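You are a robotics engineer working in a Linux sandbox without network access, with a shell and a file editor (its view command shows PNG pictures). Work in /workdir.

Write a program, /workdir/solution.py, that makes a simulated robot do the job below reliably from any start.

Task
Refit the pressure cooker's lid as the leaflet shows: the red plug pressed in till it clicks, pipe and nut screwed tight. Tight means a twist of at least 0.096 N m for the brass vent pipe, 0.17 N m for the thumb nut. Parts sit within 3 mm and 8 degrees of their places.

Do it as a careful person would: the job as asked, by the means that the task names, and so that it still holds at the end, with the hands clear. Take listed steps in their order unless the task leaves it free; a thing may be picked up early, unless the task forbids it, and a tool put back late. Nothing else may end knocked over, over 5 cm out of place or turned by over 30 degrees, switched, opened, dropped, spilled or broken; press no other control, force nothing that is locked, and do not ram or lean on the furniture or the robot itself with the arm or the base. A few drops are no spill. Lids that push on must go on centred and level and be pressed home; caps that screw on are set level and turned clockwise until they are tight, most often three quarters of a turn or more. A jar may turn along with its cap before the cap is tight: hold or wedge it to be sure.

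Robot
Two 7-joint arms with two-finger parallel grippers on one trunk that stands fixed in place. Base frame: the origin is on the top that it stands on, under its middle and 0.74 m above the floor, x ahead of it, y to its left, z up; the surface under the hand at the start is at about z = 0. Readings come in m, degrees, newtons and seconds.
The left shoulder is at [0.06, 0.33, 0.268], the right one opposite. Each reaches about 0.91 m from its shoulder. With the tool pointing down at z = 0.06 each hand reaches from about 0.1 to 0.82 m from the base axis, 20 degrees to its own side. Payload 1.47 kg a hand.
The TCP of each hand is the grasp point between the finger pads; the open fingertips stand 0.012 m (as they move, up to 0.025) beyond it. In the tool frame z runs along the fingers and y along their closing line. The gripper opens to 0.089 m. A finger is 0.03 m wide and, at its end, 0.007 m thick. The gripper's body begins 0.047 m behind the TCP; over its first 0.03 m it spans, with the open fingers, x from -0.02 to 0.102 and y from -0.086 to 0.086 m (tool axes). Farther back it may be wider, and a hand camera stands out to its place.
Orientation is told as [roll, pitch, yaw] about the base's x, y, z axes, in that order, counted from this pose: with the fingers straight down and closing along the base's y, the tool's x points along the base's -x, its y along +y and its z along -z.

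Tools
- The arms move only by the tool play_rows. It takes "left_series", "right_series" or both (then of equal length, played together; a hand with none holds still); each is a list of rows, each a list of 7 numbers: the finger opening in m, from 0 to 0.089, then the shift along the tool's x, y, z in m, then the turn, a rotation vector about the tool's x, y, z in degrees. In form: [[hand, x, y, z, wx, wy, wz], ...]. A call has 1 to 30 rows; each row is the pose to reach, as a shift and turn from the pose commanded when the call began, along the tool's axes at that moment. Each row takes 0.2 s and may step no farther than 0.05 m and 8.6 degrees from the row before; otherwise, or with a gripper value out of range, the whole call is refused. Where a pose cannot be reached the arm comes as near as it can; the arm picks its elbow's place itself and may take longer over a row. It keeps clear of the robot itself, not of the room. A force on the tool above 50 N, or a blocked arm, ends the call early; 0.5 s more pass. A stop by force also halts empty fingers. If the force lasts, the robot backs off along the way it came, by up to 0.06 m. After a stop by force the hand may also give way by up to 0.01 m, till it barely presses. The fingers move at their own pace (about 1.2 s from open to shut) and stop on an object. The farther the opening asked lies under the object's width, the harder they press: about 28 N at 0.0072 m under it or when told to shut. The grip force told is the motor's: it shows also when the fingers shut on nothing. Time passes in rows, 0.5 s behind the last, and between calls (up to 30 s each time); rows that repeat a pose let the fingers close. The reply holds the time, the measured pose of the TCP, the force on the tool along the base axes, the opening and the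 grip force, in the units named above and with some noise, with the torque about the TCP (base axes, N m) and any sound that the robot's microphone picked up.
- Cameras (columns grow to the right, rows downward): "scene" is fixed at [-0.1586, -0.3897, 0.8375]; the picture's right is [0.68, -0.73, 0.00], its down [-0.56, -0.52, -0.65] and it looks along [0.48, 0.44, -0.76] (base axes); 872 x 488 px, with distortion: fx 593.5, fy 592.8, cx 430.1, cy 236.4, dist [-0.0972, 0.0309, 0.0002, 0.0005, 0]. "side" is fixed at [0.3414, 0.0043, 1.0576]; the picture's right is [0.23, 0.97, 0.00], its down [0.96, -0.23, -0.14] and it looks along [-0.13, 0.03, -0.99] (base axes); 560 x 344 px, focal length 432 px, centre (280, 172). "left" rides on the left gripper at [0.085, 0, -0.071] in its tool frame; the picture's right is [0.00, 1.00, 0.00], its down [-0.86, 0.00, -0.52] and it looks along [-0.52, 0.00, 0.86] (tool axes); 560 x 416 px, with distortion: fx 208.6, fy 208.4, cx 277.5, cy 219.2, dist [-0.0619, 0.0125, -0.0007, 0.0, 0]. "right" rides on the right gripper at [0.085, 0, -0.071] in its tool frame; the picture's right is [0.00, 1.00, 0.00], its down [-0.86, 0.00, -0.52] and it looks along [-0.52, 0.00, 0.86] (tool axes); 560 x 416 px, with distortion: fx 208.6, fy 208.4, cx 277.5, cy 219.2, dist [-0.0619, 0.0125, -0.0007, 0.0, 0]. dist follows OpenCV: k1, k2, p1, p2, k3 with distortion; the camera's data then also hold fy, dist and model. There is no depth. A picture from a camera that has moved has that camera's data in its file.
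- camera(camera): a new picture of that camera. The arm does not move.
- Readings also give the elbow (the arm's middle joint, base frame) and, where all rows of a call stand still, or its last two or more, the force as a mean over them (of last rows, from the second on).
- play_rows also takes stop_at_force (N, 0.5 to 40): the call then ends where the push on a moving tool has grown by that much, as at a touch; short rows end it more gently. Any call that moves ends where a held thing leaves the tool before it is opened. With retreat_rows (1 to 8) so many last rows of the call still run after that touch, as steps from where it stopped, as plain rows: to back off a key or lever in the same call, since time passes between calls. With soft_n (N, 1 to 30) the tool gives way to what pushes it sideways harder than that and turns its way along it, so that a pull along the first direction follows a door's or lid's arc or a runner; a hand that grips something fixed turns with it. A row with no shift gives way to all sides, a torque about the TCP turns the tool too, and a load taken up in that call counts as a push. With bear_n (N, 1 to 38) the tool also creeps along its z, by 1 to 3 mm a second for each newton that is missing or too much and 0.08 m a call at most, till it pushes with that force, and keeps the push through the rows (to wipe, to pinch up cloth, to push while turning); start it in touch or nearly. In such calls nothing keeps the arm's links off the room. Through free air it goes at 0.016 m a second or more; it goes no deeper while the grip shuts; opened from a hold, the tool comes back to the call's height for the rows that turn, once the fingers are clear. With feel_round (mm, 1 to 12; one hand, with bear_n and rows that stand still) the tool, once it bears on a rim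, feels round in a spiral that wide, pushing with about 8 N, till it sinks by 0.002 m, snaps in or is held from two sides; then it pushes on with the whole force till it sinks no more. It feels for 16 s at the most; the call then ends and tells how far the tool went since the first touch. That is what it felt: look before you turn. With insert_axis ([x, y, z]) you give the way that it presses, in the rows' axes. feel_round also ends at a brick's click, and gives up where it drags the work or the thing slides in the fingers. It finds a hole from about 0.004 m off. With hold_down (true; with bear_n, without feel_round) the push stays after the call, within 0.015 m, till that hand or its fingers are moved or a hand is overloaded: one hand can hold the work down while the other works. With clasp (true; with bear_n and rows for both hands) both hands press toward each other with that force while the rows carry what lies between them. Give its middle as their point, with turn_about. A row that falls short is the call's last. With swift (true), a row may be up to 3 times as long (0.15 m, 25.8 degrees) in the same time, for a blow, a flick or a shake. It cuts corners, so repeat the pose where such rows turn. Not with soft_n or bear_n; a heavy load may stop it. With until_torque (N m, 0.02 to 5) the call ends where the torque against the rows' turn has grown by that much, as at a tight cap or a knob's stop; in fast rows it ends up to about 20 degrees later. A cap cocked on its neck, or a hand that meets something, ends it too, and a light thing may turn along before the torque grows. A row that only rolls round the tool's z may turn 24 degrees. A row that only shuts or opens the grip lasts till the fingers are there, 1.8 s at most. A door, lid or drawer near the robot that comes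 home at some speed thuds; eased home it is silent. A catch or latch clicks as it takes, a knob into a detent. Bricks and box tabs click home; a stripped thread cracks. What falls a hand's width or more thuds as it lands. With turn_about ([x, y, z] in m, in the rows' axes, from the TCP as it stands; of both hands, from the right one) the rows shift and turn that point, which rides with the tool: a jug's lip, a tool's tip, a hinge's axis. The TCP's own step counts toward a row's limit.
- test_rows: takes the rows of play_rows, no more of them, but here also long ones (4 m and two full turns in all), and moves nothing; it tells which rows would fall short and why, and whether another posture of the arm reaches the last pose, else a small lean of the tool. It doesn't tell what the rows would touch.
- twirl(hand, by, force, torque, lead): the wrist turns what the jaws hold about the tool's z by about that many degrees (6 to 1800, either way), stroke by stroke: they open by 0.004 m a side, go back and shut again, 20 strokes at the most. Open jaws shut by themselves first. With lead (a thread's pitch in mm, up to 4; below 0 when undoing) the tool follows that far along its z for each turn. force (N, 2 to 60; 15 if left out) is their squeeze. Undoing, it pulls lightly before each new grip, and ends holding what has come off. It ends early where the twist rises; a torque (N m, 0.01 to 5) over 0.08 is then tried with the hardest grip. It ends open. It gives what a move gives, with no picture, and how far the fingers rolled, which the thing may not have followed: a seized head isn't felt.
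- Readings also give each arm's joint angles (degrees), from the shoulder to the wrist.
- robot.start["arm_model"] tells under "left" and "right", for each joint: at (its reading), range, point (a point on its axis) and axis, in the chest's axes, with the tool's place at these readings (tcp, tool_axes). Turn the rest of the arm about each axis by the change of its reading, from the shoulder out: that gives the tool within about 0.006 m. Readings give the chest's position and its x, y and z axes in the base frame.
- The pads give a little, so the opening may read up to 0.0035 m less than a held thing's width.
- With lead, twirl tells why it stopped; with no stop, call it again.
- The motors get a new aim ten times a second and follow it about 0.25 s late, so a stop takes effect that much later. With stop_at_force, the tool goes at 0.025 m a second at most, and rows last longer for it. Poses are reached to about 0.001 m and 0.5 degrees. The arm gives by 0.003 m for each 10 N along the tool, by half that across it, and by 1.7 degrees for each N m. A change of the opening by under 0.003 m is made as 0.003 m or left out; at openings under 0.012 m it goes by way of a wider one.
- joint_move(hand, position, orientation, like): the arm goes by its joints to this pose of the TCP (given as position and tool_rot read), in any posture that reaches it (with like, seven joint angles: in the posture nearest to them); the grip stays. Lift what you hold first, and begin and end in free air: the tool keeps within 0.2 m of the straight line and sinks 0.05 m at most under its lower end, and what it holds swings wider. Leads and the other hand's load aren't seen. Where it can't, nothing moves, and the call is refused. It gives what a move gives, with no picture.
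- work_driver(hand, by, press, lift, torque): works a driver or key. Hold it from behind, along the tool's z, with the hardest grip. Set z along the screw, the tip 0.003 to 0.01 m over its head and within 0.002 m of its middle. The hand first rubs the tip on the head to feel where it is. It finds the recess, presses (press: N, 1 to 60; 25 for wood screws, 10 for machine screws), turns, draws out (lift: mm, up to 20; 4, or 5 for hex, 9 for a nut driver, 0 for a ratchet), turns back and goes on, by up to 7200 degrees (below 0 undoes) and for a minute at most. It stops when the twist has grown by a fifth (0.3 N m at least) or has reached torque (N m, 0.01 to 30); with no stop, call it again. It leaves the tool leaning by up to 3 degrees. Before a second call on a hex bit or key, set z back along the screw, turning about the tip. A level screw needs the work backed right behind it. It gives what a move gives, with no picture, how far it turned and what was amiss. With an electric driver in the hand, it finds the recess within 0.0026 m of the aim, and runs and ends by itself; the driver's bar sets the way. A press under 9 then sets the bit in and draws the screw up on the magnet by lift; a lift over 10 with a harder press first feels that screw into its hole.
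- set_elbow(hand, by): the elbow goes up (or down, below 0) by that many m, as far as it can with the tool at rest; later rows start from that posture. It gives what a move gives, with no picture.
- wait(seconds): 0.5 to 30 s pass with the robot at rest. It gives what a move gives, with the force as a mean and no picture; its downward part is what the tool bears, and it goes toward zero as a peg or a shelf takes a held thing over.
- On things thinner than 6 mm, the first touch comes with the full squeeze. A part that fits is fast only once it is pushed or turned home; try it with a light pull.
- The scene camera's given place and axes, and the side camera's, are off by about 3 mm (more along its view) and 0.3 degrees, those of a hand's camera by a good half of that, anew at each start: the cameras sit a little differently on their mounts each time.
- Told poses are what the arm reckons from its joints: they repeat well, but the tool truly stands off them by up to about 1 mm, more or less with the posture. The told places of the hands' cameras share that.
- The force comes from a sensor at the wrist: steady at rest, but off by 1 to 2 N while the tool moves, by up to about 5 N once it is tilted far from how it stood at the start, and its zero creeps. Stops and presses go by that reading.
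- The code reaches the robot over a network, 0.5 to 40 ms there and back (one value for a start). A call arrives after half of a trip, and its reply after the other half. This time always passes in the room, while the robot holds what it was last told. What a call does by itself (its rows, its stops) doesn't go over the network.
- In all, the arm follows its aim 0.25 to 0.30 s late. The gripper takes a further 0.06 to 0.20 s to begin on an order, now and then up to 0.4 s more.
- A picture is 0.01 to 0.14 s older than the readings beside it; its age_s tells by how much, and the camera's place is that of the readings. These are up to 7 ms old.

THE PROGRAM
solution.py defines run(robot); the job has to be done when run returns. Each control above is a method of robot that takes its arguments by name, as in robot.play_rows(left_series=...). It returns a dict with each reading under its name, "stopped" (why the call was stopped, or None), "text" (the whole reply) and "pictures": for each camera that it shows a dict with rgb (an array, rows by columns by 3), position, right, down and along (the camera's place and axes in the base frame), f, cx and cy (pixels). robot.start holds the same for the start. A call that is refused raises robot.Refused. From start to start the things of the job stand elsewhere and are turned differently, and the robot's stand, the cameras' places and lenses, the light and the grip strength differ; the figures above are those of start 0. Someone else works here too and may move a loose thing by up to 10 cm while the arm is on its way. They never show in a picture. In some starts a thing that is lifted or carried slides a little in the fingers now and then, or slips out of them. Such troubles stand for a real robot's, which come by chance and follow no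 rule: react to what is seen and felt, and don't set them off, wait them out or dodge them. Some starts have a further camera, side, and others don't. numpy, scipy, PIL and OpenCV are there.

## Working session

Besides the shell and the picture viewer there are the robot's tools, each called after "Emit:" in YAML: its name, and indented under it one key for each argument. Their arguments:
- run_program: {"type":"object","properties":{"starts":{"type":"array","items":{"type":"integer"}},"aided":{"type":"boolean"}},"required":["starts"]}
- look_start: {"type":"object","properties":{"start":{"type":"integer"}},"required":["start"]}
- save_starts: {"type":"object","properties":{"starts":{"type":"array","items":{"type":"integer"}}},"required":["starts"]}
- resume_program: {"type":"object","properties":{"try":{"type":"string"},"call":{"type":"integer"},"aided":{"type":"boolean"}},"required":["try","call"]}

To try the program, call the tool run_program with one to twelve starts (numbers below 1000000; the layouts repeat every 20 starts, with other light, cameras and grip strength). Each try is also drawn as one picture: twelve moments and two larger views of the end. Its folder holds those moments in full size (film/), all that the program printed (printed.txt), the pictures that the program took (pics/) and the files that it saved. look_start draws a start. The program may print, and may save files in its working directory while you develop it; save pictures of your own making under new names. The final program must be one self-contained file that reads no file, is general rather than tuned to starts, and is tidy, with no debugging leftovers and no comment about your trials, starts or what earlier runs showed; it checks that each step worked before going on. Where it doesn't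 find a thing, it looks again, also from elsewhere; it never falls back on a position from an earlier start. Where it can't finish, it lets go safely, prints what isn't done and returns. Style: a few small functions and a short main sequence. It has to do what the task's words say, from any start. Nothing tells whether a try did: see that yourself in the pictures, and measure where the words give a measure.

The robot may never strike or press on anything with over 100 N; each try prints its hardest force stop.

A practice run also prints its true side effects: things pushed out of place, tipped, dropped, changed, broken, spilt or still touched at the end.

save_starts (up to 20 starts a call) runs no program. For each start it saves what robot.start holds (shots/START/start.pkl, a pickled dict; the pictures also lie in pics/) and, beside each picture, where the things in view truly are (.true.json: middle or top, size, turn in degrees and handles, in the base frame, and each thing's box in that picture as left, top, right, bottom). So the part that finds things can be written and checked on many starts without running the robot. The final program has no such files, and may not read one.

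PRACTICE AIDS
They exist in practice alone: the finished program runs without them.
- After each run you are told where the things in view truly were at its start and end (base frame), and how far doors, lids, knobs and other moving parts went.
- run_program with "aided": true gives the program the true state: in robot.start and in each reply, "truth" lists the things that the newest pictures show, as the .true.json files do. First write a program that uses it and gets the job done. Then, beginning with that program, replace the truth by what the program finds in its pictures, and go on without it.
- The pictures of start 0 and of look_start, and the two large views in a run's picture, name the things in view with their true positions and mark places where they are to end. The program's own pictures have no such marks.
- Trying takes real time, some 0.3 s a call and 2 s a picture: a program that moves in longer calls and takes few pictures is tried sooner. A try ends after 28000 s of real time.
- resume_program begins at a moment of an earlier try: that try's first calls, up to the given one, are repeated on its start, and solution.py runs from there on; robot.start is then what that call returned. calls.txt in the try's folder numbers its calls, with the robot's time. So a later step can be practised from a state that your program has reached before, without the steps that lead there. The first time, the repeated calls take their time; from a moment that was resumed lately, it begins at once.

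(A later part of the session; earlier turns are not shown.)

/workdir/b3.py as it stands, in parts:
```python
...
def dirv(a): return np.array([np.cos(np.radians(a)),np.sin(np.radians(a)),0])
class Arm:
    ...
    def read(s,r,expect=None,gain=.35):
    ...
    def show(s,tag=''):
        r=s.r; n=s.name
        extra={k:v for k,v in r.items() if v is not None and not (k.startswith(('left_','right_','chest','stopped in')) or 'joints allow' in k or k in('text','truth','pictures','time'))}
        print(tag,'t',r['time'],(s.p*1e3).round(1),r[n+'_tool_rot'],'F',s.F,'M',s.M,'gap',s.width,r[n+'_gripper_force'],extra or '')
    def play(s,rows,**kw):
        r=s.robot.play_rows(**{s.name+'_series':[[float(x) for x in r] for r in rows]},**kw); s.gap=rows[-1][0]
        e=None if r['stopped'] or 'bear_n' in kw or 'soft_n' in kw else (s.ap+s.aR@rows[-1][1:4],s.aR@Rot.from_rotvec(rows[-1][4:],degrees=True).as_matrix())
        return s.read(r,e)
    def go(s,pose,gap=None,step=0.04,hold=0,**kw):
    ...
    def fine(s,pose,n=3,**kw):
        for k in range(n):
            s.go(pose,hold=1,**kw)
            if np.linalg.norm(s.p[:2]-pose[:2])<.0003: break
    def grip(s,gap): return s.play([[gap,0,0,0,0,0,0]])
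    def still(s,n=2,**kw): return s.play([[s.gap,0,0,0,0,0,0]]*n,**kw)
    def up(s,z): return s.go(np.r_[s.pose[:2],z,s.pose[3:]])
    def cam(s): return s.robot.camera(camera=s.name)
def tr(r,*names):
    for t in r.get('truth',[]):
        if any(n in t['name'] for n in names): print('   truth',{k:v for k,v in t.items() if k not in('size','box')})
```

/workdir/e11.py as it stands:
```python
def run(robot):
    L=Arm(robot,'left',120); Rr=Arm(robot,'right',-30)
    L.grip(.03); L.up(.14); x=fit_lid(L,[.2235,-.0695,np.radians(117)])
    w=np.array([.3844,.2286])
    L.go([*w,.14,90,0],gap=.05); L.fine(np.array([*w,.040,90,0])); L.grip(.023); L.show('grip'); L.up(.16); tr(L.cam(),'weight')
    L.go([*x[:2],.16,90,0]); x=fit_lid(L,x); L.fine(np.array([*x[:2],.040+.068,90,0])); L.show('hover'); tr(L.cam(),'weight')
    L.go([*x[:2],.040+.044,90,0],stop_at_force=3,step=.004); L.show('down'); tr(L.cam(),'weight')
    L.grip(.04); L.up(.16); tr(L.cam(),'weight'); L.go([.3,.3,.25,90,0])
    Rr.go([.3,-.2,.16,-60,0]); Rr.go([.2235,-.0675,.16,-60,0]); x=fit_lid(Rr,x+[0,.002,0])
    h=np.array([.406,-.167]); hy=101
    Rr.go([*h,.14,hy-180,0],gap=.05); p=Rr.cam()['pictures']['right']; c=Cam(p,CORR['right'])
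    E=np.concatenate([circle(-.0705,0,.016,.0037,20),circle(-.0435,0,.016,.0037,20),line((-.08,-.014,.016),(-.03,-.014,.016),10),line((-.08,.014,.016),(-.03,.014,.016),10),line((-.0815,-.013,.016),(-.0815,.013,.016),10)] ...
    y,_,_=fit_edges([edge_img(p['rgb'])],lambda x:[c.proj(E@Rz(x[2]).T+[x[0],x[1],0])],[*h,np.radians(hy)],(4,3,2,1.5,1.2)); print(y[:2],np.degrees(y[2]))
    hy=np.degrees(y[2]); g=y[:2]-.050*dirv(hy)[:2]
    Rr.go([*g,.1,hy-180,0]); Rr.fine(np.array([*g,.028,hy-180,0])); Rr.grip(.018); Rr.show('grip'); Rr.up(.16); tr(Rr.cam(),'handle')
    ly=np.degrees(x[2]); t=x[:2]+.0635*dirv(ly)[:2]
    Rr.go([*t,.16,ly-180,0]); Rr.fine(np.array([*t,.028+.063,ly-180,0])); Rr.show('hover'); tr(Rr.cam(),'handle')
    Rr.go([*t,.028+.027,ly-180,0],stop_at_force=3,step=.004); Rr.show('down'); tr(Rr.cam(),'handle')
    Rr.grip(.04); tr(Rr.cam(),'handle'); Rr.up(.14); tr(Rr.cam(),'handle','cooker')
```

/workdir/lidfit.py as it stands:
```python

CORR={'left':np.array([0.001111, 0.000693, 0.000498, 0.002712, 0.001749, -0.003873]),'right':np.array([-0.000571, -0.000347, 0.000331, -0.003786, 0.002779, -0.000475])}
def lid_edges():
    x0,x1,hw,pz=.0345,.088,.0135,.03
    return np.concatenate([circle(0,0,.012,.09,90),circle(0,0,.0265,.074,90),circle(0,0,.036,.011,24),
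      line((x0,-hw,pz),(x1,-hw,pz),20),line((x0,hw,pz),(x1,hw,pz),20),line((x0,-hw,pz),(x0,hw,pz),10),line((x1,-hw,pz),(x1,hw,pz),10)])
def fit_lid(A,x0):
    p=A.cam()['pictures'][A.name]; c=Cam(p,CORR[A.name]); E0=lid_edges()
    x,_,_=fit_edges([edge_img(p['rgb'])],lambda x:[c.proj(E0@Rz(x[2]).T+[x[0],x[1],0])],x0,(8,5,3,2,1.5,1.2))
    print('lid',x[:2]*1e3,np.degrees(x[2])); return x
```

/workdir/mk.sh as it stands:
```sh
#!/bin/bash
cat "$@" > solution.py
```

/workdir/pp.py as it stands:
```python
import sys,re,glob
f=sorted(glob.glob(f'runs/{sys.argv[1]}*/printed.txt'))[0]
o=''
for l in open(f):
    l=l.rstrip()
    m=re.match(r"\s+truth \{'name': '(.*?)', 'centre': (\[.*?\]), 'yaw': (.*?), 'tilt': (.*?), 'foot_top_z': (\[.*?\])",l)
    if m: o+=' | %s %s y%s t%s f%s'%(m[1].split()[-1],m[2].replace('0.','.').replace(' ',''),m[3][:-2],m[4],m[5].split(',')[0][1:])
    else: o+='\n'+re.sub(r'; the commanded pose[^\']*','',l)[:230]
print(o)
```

Emit:
resume_program:
  try: "014_start0"
  call: 179
  aided: true

```text
start 0: the program ran to its end; ended at 293 s after 44 calls; force stops 0; side effects: none; picture: runs/015_start0/film.png
truly, at the start (base frame, m): small cooker lid middle [0.222, -0.067, 0.03], turned 116.0 degrees; yellow pressure pin middle [0.385, 0.144, 0.011], turned 44.0 degrees; valve weight middle [0.385, 0.229, 0.016], turned -109.0 degrees; black lid handle middle [0.407, -0.168, 0.008], turned 101.0 degrees; red safety plug middle [0.236, 0.083, 0.01], turned 117.0 degrees; brass vent pipe middle [0.272, 0.383, 0.01], turned -157.0 degrees; thumb nut middle [0.287, -0.224, 0.007], turned 157.0 degrees; leaflet middle [0.558, 0.029, 0.133], turned -90.0 degrees; valve board middle [0.23, 0.27, 0.009], turned -90.0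 degrees
truly, at the end (base frame, m): small cooker lid middle [0.223, -0.069, 0.03], turned 117.0 degrees; yellow pressure pin middle [0.213, -0.115, 0.038], turned 41.0 degrees; valve weight middle [0.223, -0.069, 0.066], turned -111.0 degrees; black lid handle middle [0.17, 0.031, 0.051], turned 119.0 degrees; red safety plug middle [0.266, -0.088, 0.038], turned 121.0 degrees; brass vent pipe middle [0.223, -0.069, 0.047], turned -63.0 degrees; thumb nut middle [0.287, -0.224, 0.007], turned 157.0 degrees; valve board middle [0.23, 0.27, 0.009], turned -90.0 degrees; leaflet middle [0.558, 0.029, 0.133], turned -90.0 degrees
lid [221.6986 -70.6908] 116.80615417896553
grip t 259.3 [384.6 228.5  40.2] [0.0, 0.0, 90.1] F [-0.4  0.5  0. ] M [-0.07 -0.04 -0.01] gap 0.03 21.7 
   truth {'name': 'valve weight', 'centre': [0.384, 0.23, 0.136], 'yaw': -109.0, 'tilt': 0, 'foot_top_z': [0.12, 0.152]}
lid [222.1387 -71.0807] 117.6330960295469
hover t 265.9 [222.6 -71.6 107.9] [0.0, 0.0, 90.1] F [-0.2  0.4 -0.9] M [-0.07 -0.04  0.  ] gap 0.03 21.5 
   truth {'name': 'valve weight', 'centre': [0.222, -0.071, 0.084], 'yaw': -109.0, 'tilt': 0, 'foot_top_z': [0.068, 0.1]}
down t 267.1 [222.3 -71.6 103.6] [0.0, 0.0, 90.1] F [-0.3  0.5 -0.2] M [-0.05 -0.07  0.  ] gap 0.03 22.3 {'stopped': "stopped in row 3 (left hand): the force on the tool changed by as much as was asked; the commanded pose now lies on the row's line, as far along as the tool got"}
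   truth {'name': 'valve weight', 'centre': [0.222, -0.071, 0.08], 'yaw': -109.0, 'tilt': 0, 'foot_top_z': [0.063, 0.096]}
   truth {'name': 'valve weight', 'centre': [0.223, -0.07, 0.066], 'yaw': -110.0, 'tilt': 0, 'foot_top_z': [0.05, 0.082]}
lid [222.404  -67.9423] 117.08952280152926
[ 0.4057 -0.1669] 100.94072961053023
grip t 283.2 [ 415.3 -216.3   28. ] [0.1, 0.1, -79.1] F [-0.4  0.3  0.5] M [0.07 0.02 0.05] gap 0.0281 26.6 
   truth {'name': 'black lid handle', 'centre': [0.406, -0.168, 0.14], 'yaw': 100.0, 'tilt': 0, 'foot_top_z': [0.132, 0.149]}
hover t 289.7 [193.  -11.3  91.3] [0.1, -0.1, -62.9] F [ 0.   0.2 -0.9] M [-0.07 -0.03  0.  ] gap 0.0281 27.1 
   truth {'name': 'black lid handle', 'centre': [0.171, 0.032, 0.071], 'yaw': 117.0, 'tilt': 0, 'foot_top_z': [0.063, 0.079]}
down t 290.9 [193.3 -11.6  87. ] [0.0, -0.1, -62.9] F [ 0.2  0.4 -1. ] M [-0.1   0.02  0.  ] gap 0.0281 27.6 {'stopped': "stopped in row 3 (right hand): the force on the tool changed by as much as was asked; the commanded pose now lies on the row's line, as far along as the tool got"}
   truth {'name': 'black lid handle', 'centre': [0.171, 0.032, 0.067], 'yaw': 117.0, 'tilt': 0, 'foot_top_z': [0.058, 0.075]}
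   truth {'name': 'black lid handle', 'centre': [0.17, 0.031, 0.051], 'yaw': 119.0, 'tilt': 8, 'foot_top_z': [0.031, 0.071]}
   truth {'name': 'small cooker lid', 'centre': [0.223, -0.069, 0.03], 'yaw': 117.0, 'tilt': 0, 'foot_top_z': [0.0, 0.06]}
   truth {'name': 'black lid handle', 'centre': [0.17, 0.031, 0.051], 'yaw': 119.0, 'tilt': 8, 'foot_top_z': [0.031, 0.071]}
```

```bash
cd /workdir && python3 pp.py 015; tail -1 runs/015*/calls.txt
```

```text
lid [221.6986 -70.6908] 116.80615417896553
grip t 259.3 [384.6 228.5  40.2] [0.0, 0.0, 90.1] F [-0.4  0.5  0. ] M [-0.07 -0.04 -0.01] gap 0.03 21.7 | weight [.384,.23,.136] y-109 t0 f0.12
lid [222.1387 -71.0807] 117.6330960295469
hover t 265.9 [222.6 -71.6 107.9] [0.0, 0.0, 90.1] F [-0.2  0.4 -0.9] M [-0.07 -0.04  0.  ] gap 0.03 21.5 | weight [.222,-.071,.084] y-109 t0 f0.068
down t 267.1 [222.3 -71.6 103.6] [0.0, 0.0, 90.1] F [-0.3  0.5 -0.2] M [-0.05 -0.07  0.  ] gap 0.03 22.3 {'stopped': "stopped in row 3 (left hand): the force on the tool changed by as much as was asked's line, as far along as the  | weight [.222,-.071,.08] y-109 t0 f0.063 | weight [.223,-.07,.066] y-110 t0 f0.05
lid [222.404  -67.9423] 117.08952280152926
[ 0.4057 -0.1669] 100.94072961053023
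grip t 283.2 [ 415.3 -216.3   28. ] [0.1, 0.1, -79.1] F [-0.4  0.3  0.5] M [0.07 0.02 0.05] gap 0.0281 26.6 | handle [.406,-.168,.14] y100 t0 f0.132
hover t 289.7 [193.  -11.3  91.3] [0.1, -0.1, -62.9] F [ 0.   0.2 -0.9] M [-0.07 -0.03  0.  ] gap 0.0281 27.1 | handle [.171,.032,.071] y117 t0 f0.063
down t 290.9 [193.3 -11.6  87. ] [0.0, -0.1, -62.9] F [ 0.2  0.4 -1. ] M [-0.1   0.02  0.  ] gap 0.0281 27.6 {'stopped': "stopped in row 3 (right hand): the force on the tool changed by as much as was asked's line, as far along as | handle [.171,.032,.067] y117 t0 f0.058 | handle [.17,.031,.051] y119 t8 f0.031 | lid [.223,-.069,.03] y117 t0 f0.0 | handle [.17,.031,.051] y119 t8 f0.031
223 293.1 s camera
```

```bash
cd /workdir && python3 - <<'EOF'
s=open('e11.py').read()
s=s.replace("    L.grip(.04); L.up(.16); tr(L.cam(),'weight'); L.go([.3,.3","    L.still(2,bear_n=6,feel_round=3); L.show('feel'); tr(L.cam(),'weight','cooker')\n    L.grip(.04); L.up(.16); tr(L.cam(),'weight'); L.go([.3,.3")
s=s.replace("    Rr.grip(.04); tr(Rr.cam(),'handle');","    Rr.still(2,bear_n=6,feel_round=3); Rr.show('feel'); tr(Rr.cam(),'handle','cooker')\n    Rr.still(3,bear_n=6); Rr.show('bear'); tr(Rr.cam(),'handle','cooker')\n    Rr.grip(.04); tr(Rr.cam(),'handle');")
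s+='''    x=fit_lid(Rr,x); n=np.array([.28655,-.2237]); t=x[:2]+.070*dirv(np.degrees(x[2]))[:2]
    Rr.go([*n,.14,-90,0],gap=.045); Rr.fine(np.array([*n,.028,-90,0])); Rr.grip(0); Rr.show('grip'); Rr.up(.14); tr(Rr.cam(),'nut')
    Rr.go([*t,.14,0,0]); Rr.fine(np.array([*t,.028+.063,0,0])); Rr.show('hover'); tr(Rr.cam(),'nut')
    Rr.go([*t,.028+.045,0,0],stop_at_force=3,step=.004); Rr.show('down'); tr(Rr.cam(),'nut')
    Rr.still(2,bear_n=6,feel_round=3); Rr.show('feel'); tr(Rr.cam(),'nut','handle')
'''
open('e11.py','w').write(s)
EOF
./mk.sh b3.py vis.py lidfit.py e11.py
```

```text
(no output)
```

Emit:
resume_program:
  try: "014_start0"
  call: 179
  aided: true

```text
start 0: the program ran to its end; ended at 351 s after 66 calls; force stops 0; side effects: cooker nut is still touched; picture: runs/016_start0/film.png
truly, at the start (base frame, m): small cooker lid middle [0.222, -0.067, 0.03], turned 116.0 degrees; yellow pressure pin middle [0.385, 0.144, 0.011], turned 44.0 degrees; valve weight middle [0.385, 0.229, 0.016], turned -109.0 degrees; black lid handle middle [0.407, -0.168, 0.008], turned 101.0 degrees; red safety plug middle [0.236, 0.083, 0.01], turned 117.0 degrees; brass vent pipe middle [0.272, 0.383, 0.01], turned -157.0 degrees; thumb nut middle [0.287, -0.224, 0.007], turned 157.0 degrees; leaflet middle [0.558, 0.029, 0.133], turned -90.0 degrees; valve board middle [0.23, 0.27, 0.009], turned -90.0 degrees
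truly, at the end (base frame, m): small cooker lid middle [0.219, -0.064, 0.03], turned 116.0 degrees; yellow pressure pin middle [0.209, -0.109, 0.038], turned 40.0 degrees; valve weight middle [0.219, -0.063, 0.066], turned -110.0 degrees; black lid handle middle [0.169, 0.037, 0.036], turned 117.0 degrees; red safety plug middle [0.262, -0.083, 0.038], turned 120.0 degrees; brass vent pipe middle [0.219, -0.064, 0.047], turned -63.0 degrees; thumb nut middle [0.188, -0.001, 0.059], turned -111.0 degrees; valve board middle [0.23, 0.27, 0.009], turned -90.0 degrees; leaflet middle [0.558, 0.029, 0.133], turned -90.0 degrees
l went since the first touch': [-0.0003, 0.0033, -0.0013]}
   truth {'name': 'small cooker lid', 'centre': [0.22, -0.064, 0.03], 'yaw': 116.0, 'tilt': 0, 'foot_top_z': [0.0, 0.06]}
   truth {'name': 'black lid handle', 'centre': [0.171, 0.038, 0.038], 'yaw': 116.0, 'tilt': 0, 'foot_top_z': [0.03, 0.046]}
bear t 329.7 [192.5  -5.9  56.6] [-0.1, 0.2, -63.6] F [-2.  -1.7  6.3] M [0.01 0.16 0.02] gap 0.0281 27.3 
   truth {'name': 'small cooker lid', 'centre': [0.22, -0.064, 0.03], 'yaw': 116.0, 'tilt': 0, 'foot_top_z': [0.0, 0.06]}
   truth {'name': 'black lid handle', 'centre': [0.171, 0.038, 0.038], 'yaw': 116.0, 'tilt': 0, 'foot_top_z': [0.03, 0.046]}
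   truth {'name': 'black lid handle', 'centre': [0.17, 0.038, 0.036], 'yaw': 116.0, 'tilt': 5, 'foot_top_z': [0.022, 0.051]}
   truth {'name': 'small cooker lid', 'centre': [0.22, -0.064, 0.03], 'yaw': 116.0, 'tilt': 0, 'foot_top_z': [0.0, 0.06]}
   truth {'name': 'black lid handle', 'centre': [0.17, 0.038, 0.036], 'yaw': 116.0, 'tilt': 5, 'foot_top_z': [0.022, 0.051]}
lid [219.3242 -62.5174] 117.18253178000678
grip t 339.1 [ 287.  -224.1   27.7] [0.1, -0.2, -90.1] F [-0.2  0.3  0.4] M [-0.07 -0.02 -0.01] gap 0.025 28.3 
   truth {'name': 'thumb nut', 'centre': [0.287, -0.225, 0.119], 'yaw': 158.0, 'tilt': 0, 'foot_top_z': [0.112, 0.126]}
hover t 346.7 [187.9  -0.2  90.7] [-0.1, 0.0, -0.1] F [-0.1  0.3  0. ] M [-0.05 -0.01  0.  ] gap 0.025 28.5 
   truth {'name': 'thumb nut', 'centre': [0.188, 0.0, 0.07], 'yaw': -112.0, 'tilt': 0, 'foot_top_z': [0.063, 0.077]}
down t 347.8 [187.7   0.   87.5] [-0.2, -0.1, -0.1] F [ 1.3 -0.2  0.2] M [-0.05 -0.01  0.01] gap 0.025 27.6 {'stopped': "stopped in row 3 (right hand): the force on the tool changed by as much as was asked; the commanded pose now lies on the row's line, as far along as the tool got"}
   truth {'name': 'thumb nut', 'centre': [0.188, 0.0, 0.067], 'yaw': -112.0, 'tilt': 0, 'foot_top_z': [0.06, 0.074]}
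feel t 351.0 [188.2  -1.1  79.7] [-0.2, 0.2, -0.2] F [0.2 0.7 0.1] M [-0.06  0.   -0.01] gap 0.025 28.1 {'stopped': 'stopped in row 2 (right hand): it sank and bears again, or is held from two sides; the commanded pose is now the measured one', 'the right tool went since the first touch': [-0.0001, -0.0014, -0.0074]}
   truth {'name': 'black lid handle', 'centre': [0.169, 0.037, 0.036], 'yaw': 117.0, 'tilt': 5, 'foot_top_z': [0.022, 0.05]}
   truth {'name': 'thumb nut', 'centre': [0.188, -0.001, 0.059], 'yaw': -111.0, 'tilt': 0, 'foot_top_z': [0.052, 0.066]}
```

```bash
cd /workdir && sed -i 's/\[:230\]/[:330]/' pp.py && python3 pp.py 016; tail -1 runs/016*/calls.txt
```

```text
lid [223.224  -70.5366] 116.93108434084517
grip t 257.9 [384.5 228.8  39.9] [0.1, 0.0, 90.0] F [-0.7  0.5  0.2] M [-0.05 -0.09 -0.01] gap 0.03 21.7 | weight [.384,.229,.136] y-109 t0 f0.12
lid [222.8215 -70.4218] 117.5088860718166
hover t 263.3 [223.  -70.2 107.5] [-0.1, 0.0, 90.1] F [-0.4  0.4 -0.8] M [-0.06 -0.07  0.  ] gap 0.03 22.3 | weight [.223,-.07,.084] y-109 t0 f0.068
down t 265.2 [223.1 -70.7  89.9] [-0.1, 0.0, 90.1] F [-0.6  0.2  0.3] M [-0.05 -0.08  0.  ] gap 0.03 21.8 {'stopped': "stopped in row 6 (left hand): the force on the tool changed by as much as was asked's line, as far along as the tool got"} | weight [.223,-.07,.066] y-109 t0 f0.05
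feel t 282.2 [222.  -67.9  89.6] [-0.1, 0.3, 90.1] F [-1.3 -2.1  4.4] M [-0.03 -0.01  0.01] gap 0.03 21.8 {'the left tool went since the first touch': [-0.001, 0.003, -0.0003]} | lid [.222,-.068,.03] y117 t0 f0.0 | weight [.222,-.067,.066] y-109 t0 f0.05 | weight [.222,-.067,.066] y-109 t0 f0.05
lid [220.9144 -65.8901] 116.5106056782052
[ 0.4057 -0.1662] 101.14838104324724
grip t 299.7 [ 415.6 -215.8   28.2] [0.0, 0.0, -78.9] F [-0.1  0.2  0. ] M [-0.11  0.01  0.  ] gap 0.0281 26.9 | handle [.406,-.169,.14] y101 t0 f0.132
hover t 308.0 [191.8  -9.2  91.4] [0.1, 0.2, -63.4] F [-0.1  0.5 -0.9] M [-0.12 -0.03  0.01] gap 0.0281 26.6 | handle [.17,.034,.071] y116 t0 f0.063
down t 309.2 [192.2  -9.8  87.5] [0.1, 0.2, -63.4] F [-0.2  0.5 -0.6] M [-0.11 -0.05  0.  ] gap 0.0281 27.1 {'stopped': "stopped in row 3 (right hand): the force on the tool changed by as much as was asked's line, as far along as the tool got"} | handle [.17,.034,.068] y116 t0 f0.059
feel t 328.5 [192.1  -5.5  56.6] [-0.1, 0.2, -64.0] F [-2.3  0.   4.5] M [0.08 0.05 0.02] gap 0.0281 26.8 {'the right tool went since the first touch': [-0.0003, 0.0033, -0.0013]} | lid [.22,-.064,.03] y116 t0 f0.0 | handle [.171,.038,.038] y116 t0 f0.03
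bear t 329.7 [192.5  -5.9  56.6] [-0.1, 0.2, -63.6] F [-2.  -1.7  6.3] M [0.01 0.16 0.02] gap 0.0281 27.3 | lid [.22,-.064,.03] y116 t0 f0.0 | handle [.171,.038,.038] y116 t0 f0.03 | handle [.17,.038,.036] y116 t5 f0.022 | lid [.22,-.064,.03] y116 t0 f0.0 | handle [.17,.038,.036] y116 t5 f0.022
lid [219.3242 -62.5174] 117.18253178000678
grip t 339.1 [ 287.  -224.1   27.7] [0.1, -0.2, -90.1] F [-0.2  0.3  0.4] M [-0.07 -0.02 -0.01] gap 0.025 28.3 | nut [.287,-.225,.119] y158 t0 f0.112
hover t 346.7 [187.9  -0.2  90.7] [-0.1, 0.0, -0.1] F [-0.1  0.3  0. ] M [-0.05 -0.01  0.  ] gap 0.025 28.5 | nut [.188,.0,.07] y-112 t0 f0.063
down t 347.8 [187.7   0.   87.5] [-0.2, -0.1, -0.1] F [ 1.3 -0.2  0.2] M [-0.05 -0.01  0.01] gap 0.025 27.6 {'stopped': "stopped in row 3 (right hand): the force on the tool changed by as much as was asked's line, as far along as the tool got"} | nut [.188,.0,.067] y-112 t0 f0.06
feel t 351.0 [188.2  -1.1  79.7] [-0.2, 0.2, -0.2] F [0.2 0.7 0.1] M [-0.06  0.   -0.01] gap 0.025 28.1 {'stopped': 'stopped in row 2 (right hand): it sank and bears again, or is held from two sides', 'the right tool went since the first touch': [-0.0001, -0.0014, -0.0074]} | handle [.169,.037,.036] y117 t5 f0.022 | nut [.188,-.001,.059] y-111 t0 f0.052
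245 351.0 s camera
```

```bash
cd /workdir
cat > e12.py <<'EOF'
def run(robot):
    L=Arm(robot,'right',0)
    c=L.p[:2].copy()
    for i in range(10):
        z=max(L.p[2],.0775)
        L.grip(.035); L.go([*c,z,15,0]); L.grip(0)
        L.still(3,bear_n=8); L.show('bear'); m0=L.M[2]
        r=L.play([[L.gap,0,0,0,0,0,12*(j+1)] for j in range(20)],bear_n=8,until_torque=.15); L.pose[3]=15-(15-L.pose[3])%360; L.show('turn'); tr(L.cam(),'nut','cooker','handle')
        if r['stopped']:
            L.grip(.035); L.go([*c,.077,0,0]); L.grip(0); L.still(3,bear_n=8)
            for k in range(14):
                L.play([[L.gap,0,0,0,0,0,3]]*3,bear_n=10); L.show('more');tr(L.cam(),'nut','cooker','handle')
            break
    L.grip(.04); L.up(.14); tr(L.cam(),'nut','cooker','handle'); L.go([.3,-.1,.14,-100,0],hold=2); L.cam(); L.go([.2,-.0,.14,-180,0],hold=2); L.cam()
EOF
./mk.sh b3.py vis.py lidfit.py e12.py
```

```text
(no output)
```

Emit:
resume_program:
  try: "016_start0"
  call: 245
  aided: true

```text
start 0: the program ran to its end; ended at 527 s after 102 calls; force stops 0; side effects: none; picture: runs/017_start0/film.png
truly, at the start (base frame, m): small cooker lid middle [0.222, -0.067, 0.03], turned 116.0 degrees; yellow pressure pin middle [0.385, 0.144, 0.011], turned 44.0 degrees; valve weight middle [0.385, 0.229, 0.016], turned -109.0 degrees; black lid handle middle [0.407, -0.168, 0.008], turned 101.0 degrees; red safety plug middle [0.236, 0.083, 0.01], turned 117.0 degrees; brass vent pipe middle [0.272, 0.383, 0.01], turned -157.0 degrees; thumb nut middle [0.287, -0.224, 0.007], turned 157.0 degrees; leaflet middle [0.558, 0.029, 0.133], turned -90.0 degrees; valve board middle [0.23, 0.27, 0.009], turned -90.0 degrees
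truly, at the end (base frame, m): small cooker lid middle [0.211, -0.065, 0.03], turned 110.0 degrees; yellow pressure pin middle [0.196, -0.109, 0.038], turned 33.0 degrees; valve weight middle [0.212, -0.064, 0.066], turned -116.0 degrees; black lid handle middle [0.172, 0.042, 0.038], turned 111.0 degrees; red safety plug middle [0.252, -0.088, 0.038], turned 114.0 degrees; brass vent pipe middle [0.211, -0.065, 0.047], turned -70.0 degrees; thumb nut middle [0.188, 0.001, 0.053], turned -123.0 degrees; valve board middle [0.23, 0.27, 0.009], turned -90.0 degrees; leaflet middle [0.558, 0.029, 0.133], turned -90.0 degrees
me': 'black lid handle', 'centre': [0.172, 0.042, 0.038], 'yaw': 111.0, 'tilt': 0, 'foot_top_z': [0.03, 0.046]}
   truth {'name': 'thumb nut', 'centre': [0.188, 0.001, 0.053], 'yaw': -123.0, 'tilt': 0, 'foot_top_z': [0.046, 0.06]}
more t 514.9 [188.9   0.8  74.1] [0.4, 0.1, -32.3] F [-0.6  0.5  9.3] M [-0.16  0.02  0.18] gap 0.025 27.9 
   truth {'name': 'small cooker lid', 'centre': [0.211, -0.065, 0.03], 'yaw': 110.0, 'tilt': 0, 'foot_top_z': [0.0, 0.06]}
   truth {'name': 'black lid handle', 'centre': [0.172, 0.042, 0.038], 'yaw': 111.0, 'tilt': 0, 'foot_top_z': [0.03, 0.046]}
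   truth {'name': 'thumb nut', 'centre': [0.188, 0.001, 0.053], 'yaw': -123.0, 'tilt': 0, 'foot_top_z': [0.046, 0.06]}
more t 516.0 [188.8   0.8  73.7] [0.4, -0.2, -35.5] F [-1.2 -0.2 10.2] M [-0.15  0.02  0.07] gap 0.025 27.9 
   truth {'name': 'small cooker lid', 'centre': [0.211, -0.065, 0.03], 'yaw': 110.0, 'tilt': 0, 'foot_top_z': [0.0, 0.06]}
   truth {'name': 'black lid handle', 'centre': [0.172, 0.042, 0.038], 'yaw': 111.0, 'tilt': 0, 'foot_top_z': [0.03, 0.046]}
   truth {'name': 'thumb nut', 'centre': [0.188, 0.001, 0.053], 'yaw': -123.0, 'tilt': 0, 'foot_top_z': [0.046, 0.06]}
more t 517.2 [188.9   0.6  73. ] [0.3, -0.1, -38.8] F [-2.  -1.5 11.4] M [-0.14  0.11  0.09] gap 0.025 27.8 
   truth {'name': 'small cooker lid', 'centre': [0.211, -0.065, 0.03], 'yaw': 110.0, 'tilt': 0, 'foot_top_z': [0.0, 0.06]}
   truth {'name': 'black lid handle', 'centre': [0.172, 0.042, 0.038], 'yaw': 111.0, 'tilt': 0, 'foot_top_z': [0.03, 0.046]}
   truth {'name': 'thumb nut', 'centre': [0.188, 0.001, 0.053], 'yaw': -123.0, 'tilt': 0, 'foot_top_z': [0.046, 0.06]}
more t 518.4 [189.    0.5  72.6] [0.0, 0.1, -41.9] F [-2.2 -1.7 12.1] M [-0.2   0.09  0.07] gap 0.025 27.8 
   truth {'name': 'small cooker lid', 'centre': [0.211, -0.065, 0.03], 'yaw': 110.0, 'tilt': 0, 'foot_top_z': [0.0, 0.06]}
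   truth {'name': 'black lid handle', 'centre': [0.172, 0.042, 0.038], 'yaw': 111.0, 'tilt': 0, 'foot_top_z': [0.03, 0.046]}
   truth {'name': 'thumb nut', 'centre': [0.188, 0.001, 0.053], 'yaw': -123.0, 'tilt': 0, 'foot_top_z': [0.046, 0.06]}
   truth {'name': 'small cooker lid', 'centre': [0.211, -0.065, 0.03], 'yaw': 110.0, 'tilt': 0, 'foot_top_z': [0.0, 0.06]}
   truth {'name': 'black lid handle', 'centre': [0.172, 0.042, 0.038], 'yaw': 111.0, 'tilt': 0, 'foot_top_z': [0.03, 0.046]}
   truth {'name': 'thumb nut', 'centre': [0.188, 0.001, 0.053], 'yaw': -123.0, 'tilt': 0, 'foot_top_z': [0.046, 0.06]}
```

```bash
cd /workdir && python3 pp.py 017; tail -1 runs/017*/calls.txt
```

```text
bear t 355.8 [188.4  -1.1  79.6] [0.0, -0.1, 15.2] F [-1.9 -4.7 10.6] M [-0.15 -0.02  0.  ] gap 0.025 28.1
turn t 360.3 [188.3  -0.2  78.9] [-0.2, 0.2, 135.4] F [-0.4 -2.5  9. ] M [-0.21  0.06  0.01] gap 0.025 28.1 | lid [.219,-.063,.03] y116 t0 f0.0 | handle [.169,.039,.036] y116 t5 f0.022 | nut [.188,.0,.058] y9 t0 f0.051
bear t 372.1 [188.1  -0.9  79.1] [-0.2, -0.5, 15.0] F [-2.  -4.  10.2] M [-0.16 -0.01  0.01] gap 0.025 27.9
turn t 376.7 [189.   -0.9  78.3] [0.0, 0.3, 135.3] F [ 0.4 -1.5  7.2] M [-0.19  0.09  0.03] gap 0.025 27.5 | lid [.219,-.064,.03] y116 t0 f0.0 | handle [.17,.038,.036] y116 t5 f0.022 | nut [.189,-.001,.058] y128 t0 f0.051
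bear t 388.2 [187.8  -1.   76.8] [0.2, 0.0, 15.0] F [-1.8 -4.3 10.4] M [-0.14  0.08  0.  ] gap 0.025 28.2
turn t 392.8 [189.1  -1.   75.9] [-0.1, 0.2, 134.9] F [ 0.2 -5.1 10.2] M [-0.14  0.04  0.01] gap 0.025 28.2 | lid [.219,-.063,.03] y116 t0 f0.0 | handle [.169,.039,.036] y116 t5 f0.022 | nut [.188,.0,.057] y-112 t0 f0.05
bear t 404.7 [187.4  -1.   75. ] [0.2, 0.2, 15.1] F [-1.7 -2.9  7.6] M [-0.12  0.02  0.  ] gap 0.025 28.1
turn t 409.7 [188.   -1.8  74. ] [-0.1, -0.1, 135.1] F [ 0.9 -2.8  7.2] M [-0.21 -0.04  0.03] gap 0.025 27.8 | lid [.217,-.063,.03] y116 t0 f0.0 | handle [.165,.038,.036] y117 t4 f0.023 | nut [.186,.0,.056] y7 t0 f0.049
bear t 421.2 [187.5  -0.5  75.7] [0.0, 0.2, 15.1] F [-3.4 -0.8  7.7] M [-0.16  0.05  0.  ] gap 0.025 28.0
turn t 425.8 [189.   -0.5  74.8] [-0.1, 0.2, 135.1] F [ 0.9 -4.3 10.3] M [-0.13  0.05  0.03] gap 0.0246 28.5 | lid [.219,-.063,.03] y116 t0 f0.0 | handle [.167,.038,.036] y118 t4 f0.022 | nut [.188,.0,.056] y125 t0 f0.049
bear t 437.7 [186.9  -1.2  75.7] [0.0, 0.0, 15.0] F [-2.6 -3.7 10.7] M [-0.14 -0.04  0.01] gap 0.0246 27.9
turn t 442.7 [187.1  -1.8  74.6] [0.1, 0.0, 134.8] F [ 0.  -3.1  6.6] M [-0.07  0.01  0.03] gap 0.0246 28.2 | lid [.214,-.062,.03] y116 t0 f0.0 | handle [.164,.041,.036] y116 t4 f0.023 | nut [.184,.002,.055] y-117 t0 f0.048
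bear t 454.2 [188.4   0.4  77.3] [0.1, -0.1, 15.1] F [-2.   0.   9.1] M [-0.15  0.08  0.02] gap 0.0246 28.2
turn t 458.8 [189.8   2.5  76.2] [-0.4, -0.3, 135.2] F [0.9 2.9 7.2] M [-0.02 -0.12  0.04] gap 0.0246 27.8 | lid [.219,-.065,.03] y112 t0 f0.0 | handle [.175,.04,.037] y112 t2 f0.025 | nut [.193,.0,.054] y2 t0 f0.047
bear t 470.4 [188.5  -0.2  77.3] [0.2, -0.2, 15.3] F [-1.9 -2.8  7.6] M [-0.19  0.    0.01] gap 0.0246 27.4
turn t 475.0 [188.9  -0.8  76.3] [-0.2, 0.0, 135.0] F [ 0.7 -2.2  7.9] M [-0.15  0.08  0.04] gap 0.0246 28.2 | lid [.214,-.063,.03] y113 t0 f0.0 | handle [.168,.041,.037] y114 t1 f0.028 | nut [.187,.001,.054] y122 t0 f0.047
bear t 486.4 [187.5  -0.7  76. ] [0.2, -0.1, 15.0] F [-3.5  0.   8.3] M [-0.1   0.06  0.  ] gap 0.0246 27.5
turn t 491.2 [187.8  -1.2  75. ] [-0.1, -0.1, 136.9] F [-0.6  0.7  0.7] M [-0.09 -0.01 -0.15] gap 0.0246 28.4 {'stopped': 'stopped in row 20 (right hand): the torque grew by the amount asked'} | lid [.215,-.065,.03] y114 t0 f0.0 | handle [.169,.038,.038] y114 t0 f0.03 | nut [.187,-.001,.053] y-117 t0 f0.046
more t 503.1 [188.6  -0.8  77. ] [0.0, 0.0, -2.8] F [-1.2 -4.   9.9] M [-0.2   0.06  0.07] gap 0.025 27.8 | lid [.215,-.065,.03] y113 t0 f0.0 | handle [.169,.038,.038] y114 t0 f0.03 | nut [.188,-.001,.053] y-117 t0 f0.046
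more t 504.3 [189.   -0.7  76.7] [-0.1, -0.1, -5.7] F [-1.1 -4.2  9.3] M [-0.15  0.07  0.07] gap 0.025 28.2 | lid [.215,-.065,.03] y113 t0 f0.0 | handle [.169,.039,.038] y114 t0 f0.03 | nut [.188,-.001,.053] y-117 t0 f0.046
more t 505.5 [189.1  -0.8  76.4] [-0.1, -0.2, -8.8] F [-1.1 -3.8 12.1] M [-0.21  0.05  0.04] gap 0.0246 28.7 | lid [.215,-.065,.03] y113 t0 f0.0 | handle [.169,.039,.038] y114 t0 f0.03 | nut [.188,-.001,.053] y-117 t0 f0.046
more t 506.6 [188.9  -0.4  76.2] [0.0, -0.3, -11.7] F [ 0.2 -4.8 11.9] M [-0.25  0.02  0.11] gap 0.0242 28.2 | lid [.215,-.065,.03] y113 t0 f0.0 | handle [.169,.039,.038] y114 t0 f0.03 | nut [.188,-.001,.053] y-117 t0 f0.046
more t 507.8 [188.8  -0.   75.9] [0.2, -0.3, -14.6] F [-1.1 -3.3 11.8] M [-0.2   0.01  0.21] gap 0.0246 27.6 | lid [.214,-.065,.03] y113 t0 f0.0 | handle [.17,.04,.038] y113 t0 f0.03 | nut [.188,.0,.053] y-118 t0 f0.046
more t 509.0 [189.    0.5  75.6] [0.2, -0.4, -17.2] F [-0.5 -0.6 10.6] M [-0.18  0.03  0.22] gap 0.0246 27.3 | lid [.213,-.064,.03] y112 t0 f0.0 | handle [.17,.041,.038] y112 t0 f0.03 | nut [.188,.001,.053] y-119 t0 f0.046
more t 510.2 [188.8   0.6  75.4] [0.4, -0.4, -20.6] F [ 0.5 -2.2 10.7] M [-0.14 -0.04  0.26] gap 0.0246 28.2 | lid [.213,-.064,.03] y111 t0 f0.0 | handle [.171,.041,.038] y112 t0 f0.03 | nut [.188,.001,.053] y-121 t0 f0.046
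more t 511.4 [189.1   1.   75.1] [0.1, -0.2, -23.2] F [0.1 0.1 7.6] M [-0.06  0.05  0.25] gap 0.0246 26.8 | lid [.211,-.065,.03] y110 t0 f0.0 | handle [.172,.042,.038] y111 t0 f0.03 | nut [.188,.001,.053] y-123 t0 f0.046
more t 512.5 [189.1   0.7  74.8] [0.2, -0.1, -26.5] F [-0.5 -0.7 10.4] M [-0.1   0.04  0.24] gap 0.025 28.0 | lid [.211,-.065,.03] y110 t0 f0.0 | handle [.172,.042,.038] y111 t0 f0.03 | nut [.188,.001,.053] y-123 t0 f0.046
more t 513.7 [189.1   0.6  74.5] [0.1, 0.0, -29.6] F [-0.8 -0.5 10. ] M [-0.16 -0.05  0.2 ] gap 0.025 28.1 | lid [.211,-.065,.03] y110 t0 f0.0 | handle [.172,.042,.038] y111 t0 f0.03 | nut [.188,.001,.053] y-123 t0 f0.046
more t 514.9 [188.9   0.8  74.1] [0.4, 0.1, -32.3] F [-0.6  0.5  9.3] M [-0.16  0.02  0.18] gap 0.025 27.9 | lid [.211,-.065,.03] y110 t0 f0.0 | handle [.172,.042,.038] y111 t0 f0.03 | nut [.188,.001,.053] y-123 t0 f0.046
more t 516.0 [188.8   0.8  73.7] [0.4, -0.2, -35.5] F [-1.2 -0.2 10.2] M [-0.15  0.02  0.07] gap 0.025 27.9 | lid [.211,-.065,.03] y110 t0 f0.0 | handle [.172,.042,.038] y111 t0 f0.03 | nut [.188,.001,.053] y-123 t0 f0.046
more t 517.2 [188.9   0.6  73. ] [0.3, -0.1, -38.8] F [-2.  -1.5 11.4] M [-0.14  0.11  0.09] gap 0.025 27.8 | lid [.211,-.065,.03] y110 t0 f0.0 | handle [.172,.042,.038] y111 t0 f0.03 | nut [.188,.001,.053] y-123 t0 f0.046
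more t 518.4 [189.    0.5  72.6] [0.0, 0.1, -41.9] F [-2.2 -1.7 12.1] M [-0.2   0.09  0.07] gap 0.025 27.8 | lid [.211,-.065,.03] y110 t0 f0.0 | handle [.172,.042,.038] y111 t0 f0.03 | nut [.188,.001,.053] y-123 t0 f0.046 | lid [.211,-.065,.03] y110 t0 f0.0 | handle [.172,.042,.038] y111 t0 f0.03 | nut [.188,.001,.053] y-123 t0 f0.046
347 526.7 s camera
```

```bash
cd /workdir
cat > e13.py <<'EOF'
def run(robot):
    L=Arm(robot,'right',-180)
    c=np.array([.189,.0008])
    L.go([*c,.14,-100,0])
    for bear,T,rate in ((15,.2,3),(15,.25,3),(15,.3,3),(15,.35,3),(20,.3,3),(20,.4,6),(20,.5,12),(10,.25,1.5),(15,.25,1.5)):
        L.grip(.035); L.go([*c,.0765,-60,0]); L.grip(0)
        L.still(4,bear_n=bear); L.show('bear')
        r=L.play([[L.gap,0,0,0,0,0,rate*(j+1)] for j in range(12)],bear_n=bear,until_torque=T); L.show('turn %g %g %g'%(bear,T,rate)); tr(L.cam(),'nut','cooker')
        c=L.p[:2].copy()
    for k in range(2):
        L.grip(.035); L.go([*c,.0765,-120,0]); L.grip(0); L.still(4,bear_n=15)
        for j in range(4):
            L.play([[L.gap,0,0,0,0,0,-2*(j+1)] for j in range(2)],bear_n=15); L.show('back');tr(L.cam(),'nut','cooker')
EOF
./mk.sh b3.py e13.py
```

```text
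(no output)
```

Emit:
resume_program:
  try: "017_start0"
  call: 347
  aided: true

```text
start 0: the program ran to its end; ended at 626 s after 79 calls; force stops 0; side effects: cooker handle is still touched; cooker nut is still touched; picture: runs/018_start0/film.png
truly, at the start (base frame, m): small cooker lid middle [0.222, -0.067, 0.03], turned 116.0 degrees; yellow pressure pin middle [0.385, 0.144, 0.011], turned 44.0 degrees; valve weight middle [0.385, 0.229, 0.016], turned -109.0 degrees; black lid handle middle [0.407, -0.168, 0.008], turned 101.0 degrees; red safety plug middle [0.236, 0.083, 0.01], turned 117.0 degrees; brass vent pipe middle [0.272, 0.383, 0.01], turned -157.0 degrees; thumb nut middle [0.287, -0.224, 0.007], turned 157.0 degrees; leaflet middle [0.558, 0.029, 0.133], turned -90.0 degrees; valve board middle [0.23, 0.27, 0.009], turned -90.0 degrees
truly, at the end (base frame, m): small cooker lid middle [0.169, -0.051, 0.03], turned 66.0 degrees; yellow pressure pin middle [0.127, -0.071, 0.038], turned -8.0 degrees; valve weight middle [0.169, -0.05, 0.066], turned -159.0 degrees; black lid handle middle [0.213, 0.054, 0.038], turned 68.0 degrees; red safety plug middle [0.182, -0.096, 0.038], turned 70.0 degrees; brass vent pipe middle [0.169, -0.051, 0.047], turned -113.0 degrees; thumb nut middle [0.197, 0.013, 0.053], turned 170.0 degrees; valve board middle [0.23, 0.27, 0.009], turned -90.0 degrees; leaflet middle [0.558, 0.029, 0.133], turned -90.0 degrees
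w': 157.0, 'tilt': 0, 'foot_top_z': [0.046, 0.06]}
back t 614.7 [195.5  19.4  73.4] [-0.1, 0.0, -111.9] F [-3.  -2.3 13.4] M [-0.21  0.12 -0.13] gap 0.025 27.9 
   truth {'name': 'small cooker lid', 'centre': [0.155, -0.046, 0.03], 'yaw': 58.0, 'tilt': 0, 'foot_top_z': [0.0, 0.06]}
   truth {'name': 'thumb nut', 'centre': [0.193, 0.013, 0.053], 'yaw': 157.0, 'tilt': 0, 'foot_top_z': [0.046, 0.06]}
back t 615.7 [195.1  20.   72.7] [-0.2, 0.2, -107.9] F [-3.3  0.9 11.9] M [-0.14  0.05 -0.11] gap 0.025 28.1 
   truth {'name': 'small cooker lid', 'centre': [0.155, -0.046, 0.03], 'yaw': 58.0, 'tilt': 0, 'foot_top_z': [0.0, 0.06]}
   truth {'name': 'thumb nut', 'centre': [0.193, 0.013, 0.053], 'yaw': 157.0, 'tilt': 0, 'foot_top_z': [0.046, 0.06]}
back t 616.7 [194.6  20.4  71.5] [0.1, 0.3, -103.7] F [-5.4  0.2 13.2] M [-0.16  0.14 -0.03] gap 0.0246 27.9 
   truth {'name': 'small cooker lid', 'centre': [0.155, -0.046, 0.03], 'yaw': 58.0, 'tilt': 0, 'foot_top_z': [0.0, 0.06]}
   truth {'name': 'thumb nut', 'centre': [0.193, 0.013, 0.053], 'yaw': 157.0, 'tilt': 0, 'foot_top_z': [0.046, 0.06]}
back t 623.0 [197.8  16.8  71.1] [-0.2, 0.1, -117.0] F [-2.5 -0.8 14.6] M [-0.15 -0.04 -0.28] gap 0.025 28.0 
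   truth {'name': 'small cooker lid', 'centre': [0.16, -0.047, 0.03], 'yaw': 59.0, 'tilt': 0, 'foot_top_z': [0.0, 0.06]}
   truth {'name': 'thumb nut', 'centre': [0.196, 0.013, 0.053], 'yaw': 159.0, 'tilt': 0, 'foot_top_z': [0.046, 0.06]}
back t 624.0 [198.1  17.1  71.1] [-0.2, 0.1, -113.0] F [-1.8 -0.5 14.2] M [-0.14 -0.02 -0.23] gap 0.025 28.1 
   truth {'name': 'small cooker lid', 'centre': [0.162, -0.048, 0.03], 'yaw': 61.0, 'tilt': 0, 'foot_top_z': [0.0, 0.06]}
   truth {'name': 'thumb nut', 'centre': [0.196, 0.013, 0.053], 'yaw': 163.0, 'tilt': 0, 'foot_top_z': [0.046, 0.06]}
back t 625.0 [198.3  17.7  71.3] [-0.2, 0.2, -108.8] F [-2.3 -1.3 16.6] M [-0.2  -0.06 -0.26] gap 0.025 27.5 
   truth {'name': 'small cooker lid', 'centre': [0.165, -0.049, 0.03], 'yaw': 63.0, 'tilt': 0, 'foot_top_z': [0.0, 0.06]}
   truth {'name': 'thumb nut', 'centre': [0.197, 0.013, 0.053], 'yaw': 167.0, 'tilt': 0, 'foot_top_z': [0.046, 0.06]}
back t 625.9 [198.3  17.8  71.4] [-0.1, 0.1, -105.1] F [-0.7  0.1 15.3] M [-0.09  0.02 -0.4 ] gap 0.025 28.2 
   truth {'name': 'small cooker lid', 'centre': [0.169, -0.051, 0.03], 'yaw': 66.0, 'tilt': 0, 'foot_top_z': [0.0, 0.06]}
   truth {'name': 'thumb nut', 'centre': [0.197, 0.013, 0.053], 'yaw': 170.0, 'tilt': 0, 'foot_top_z': [0.046, 0.06]}
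```

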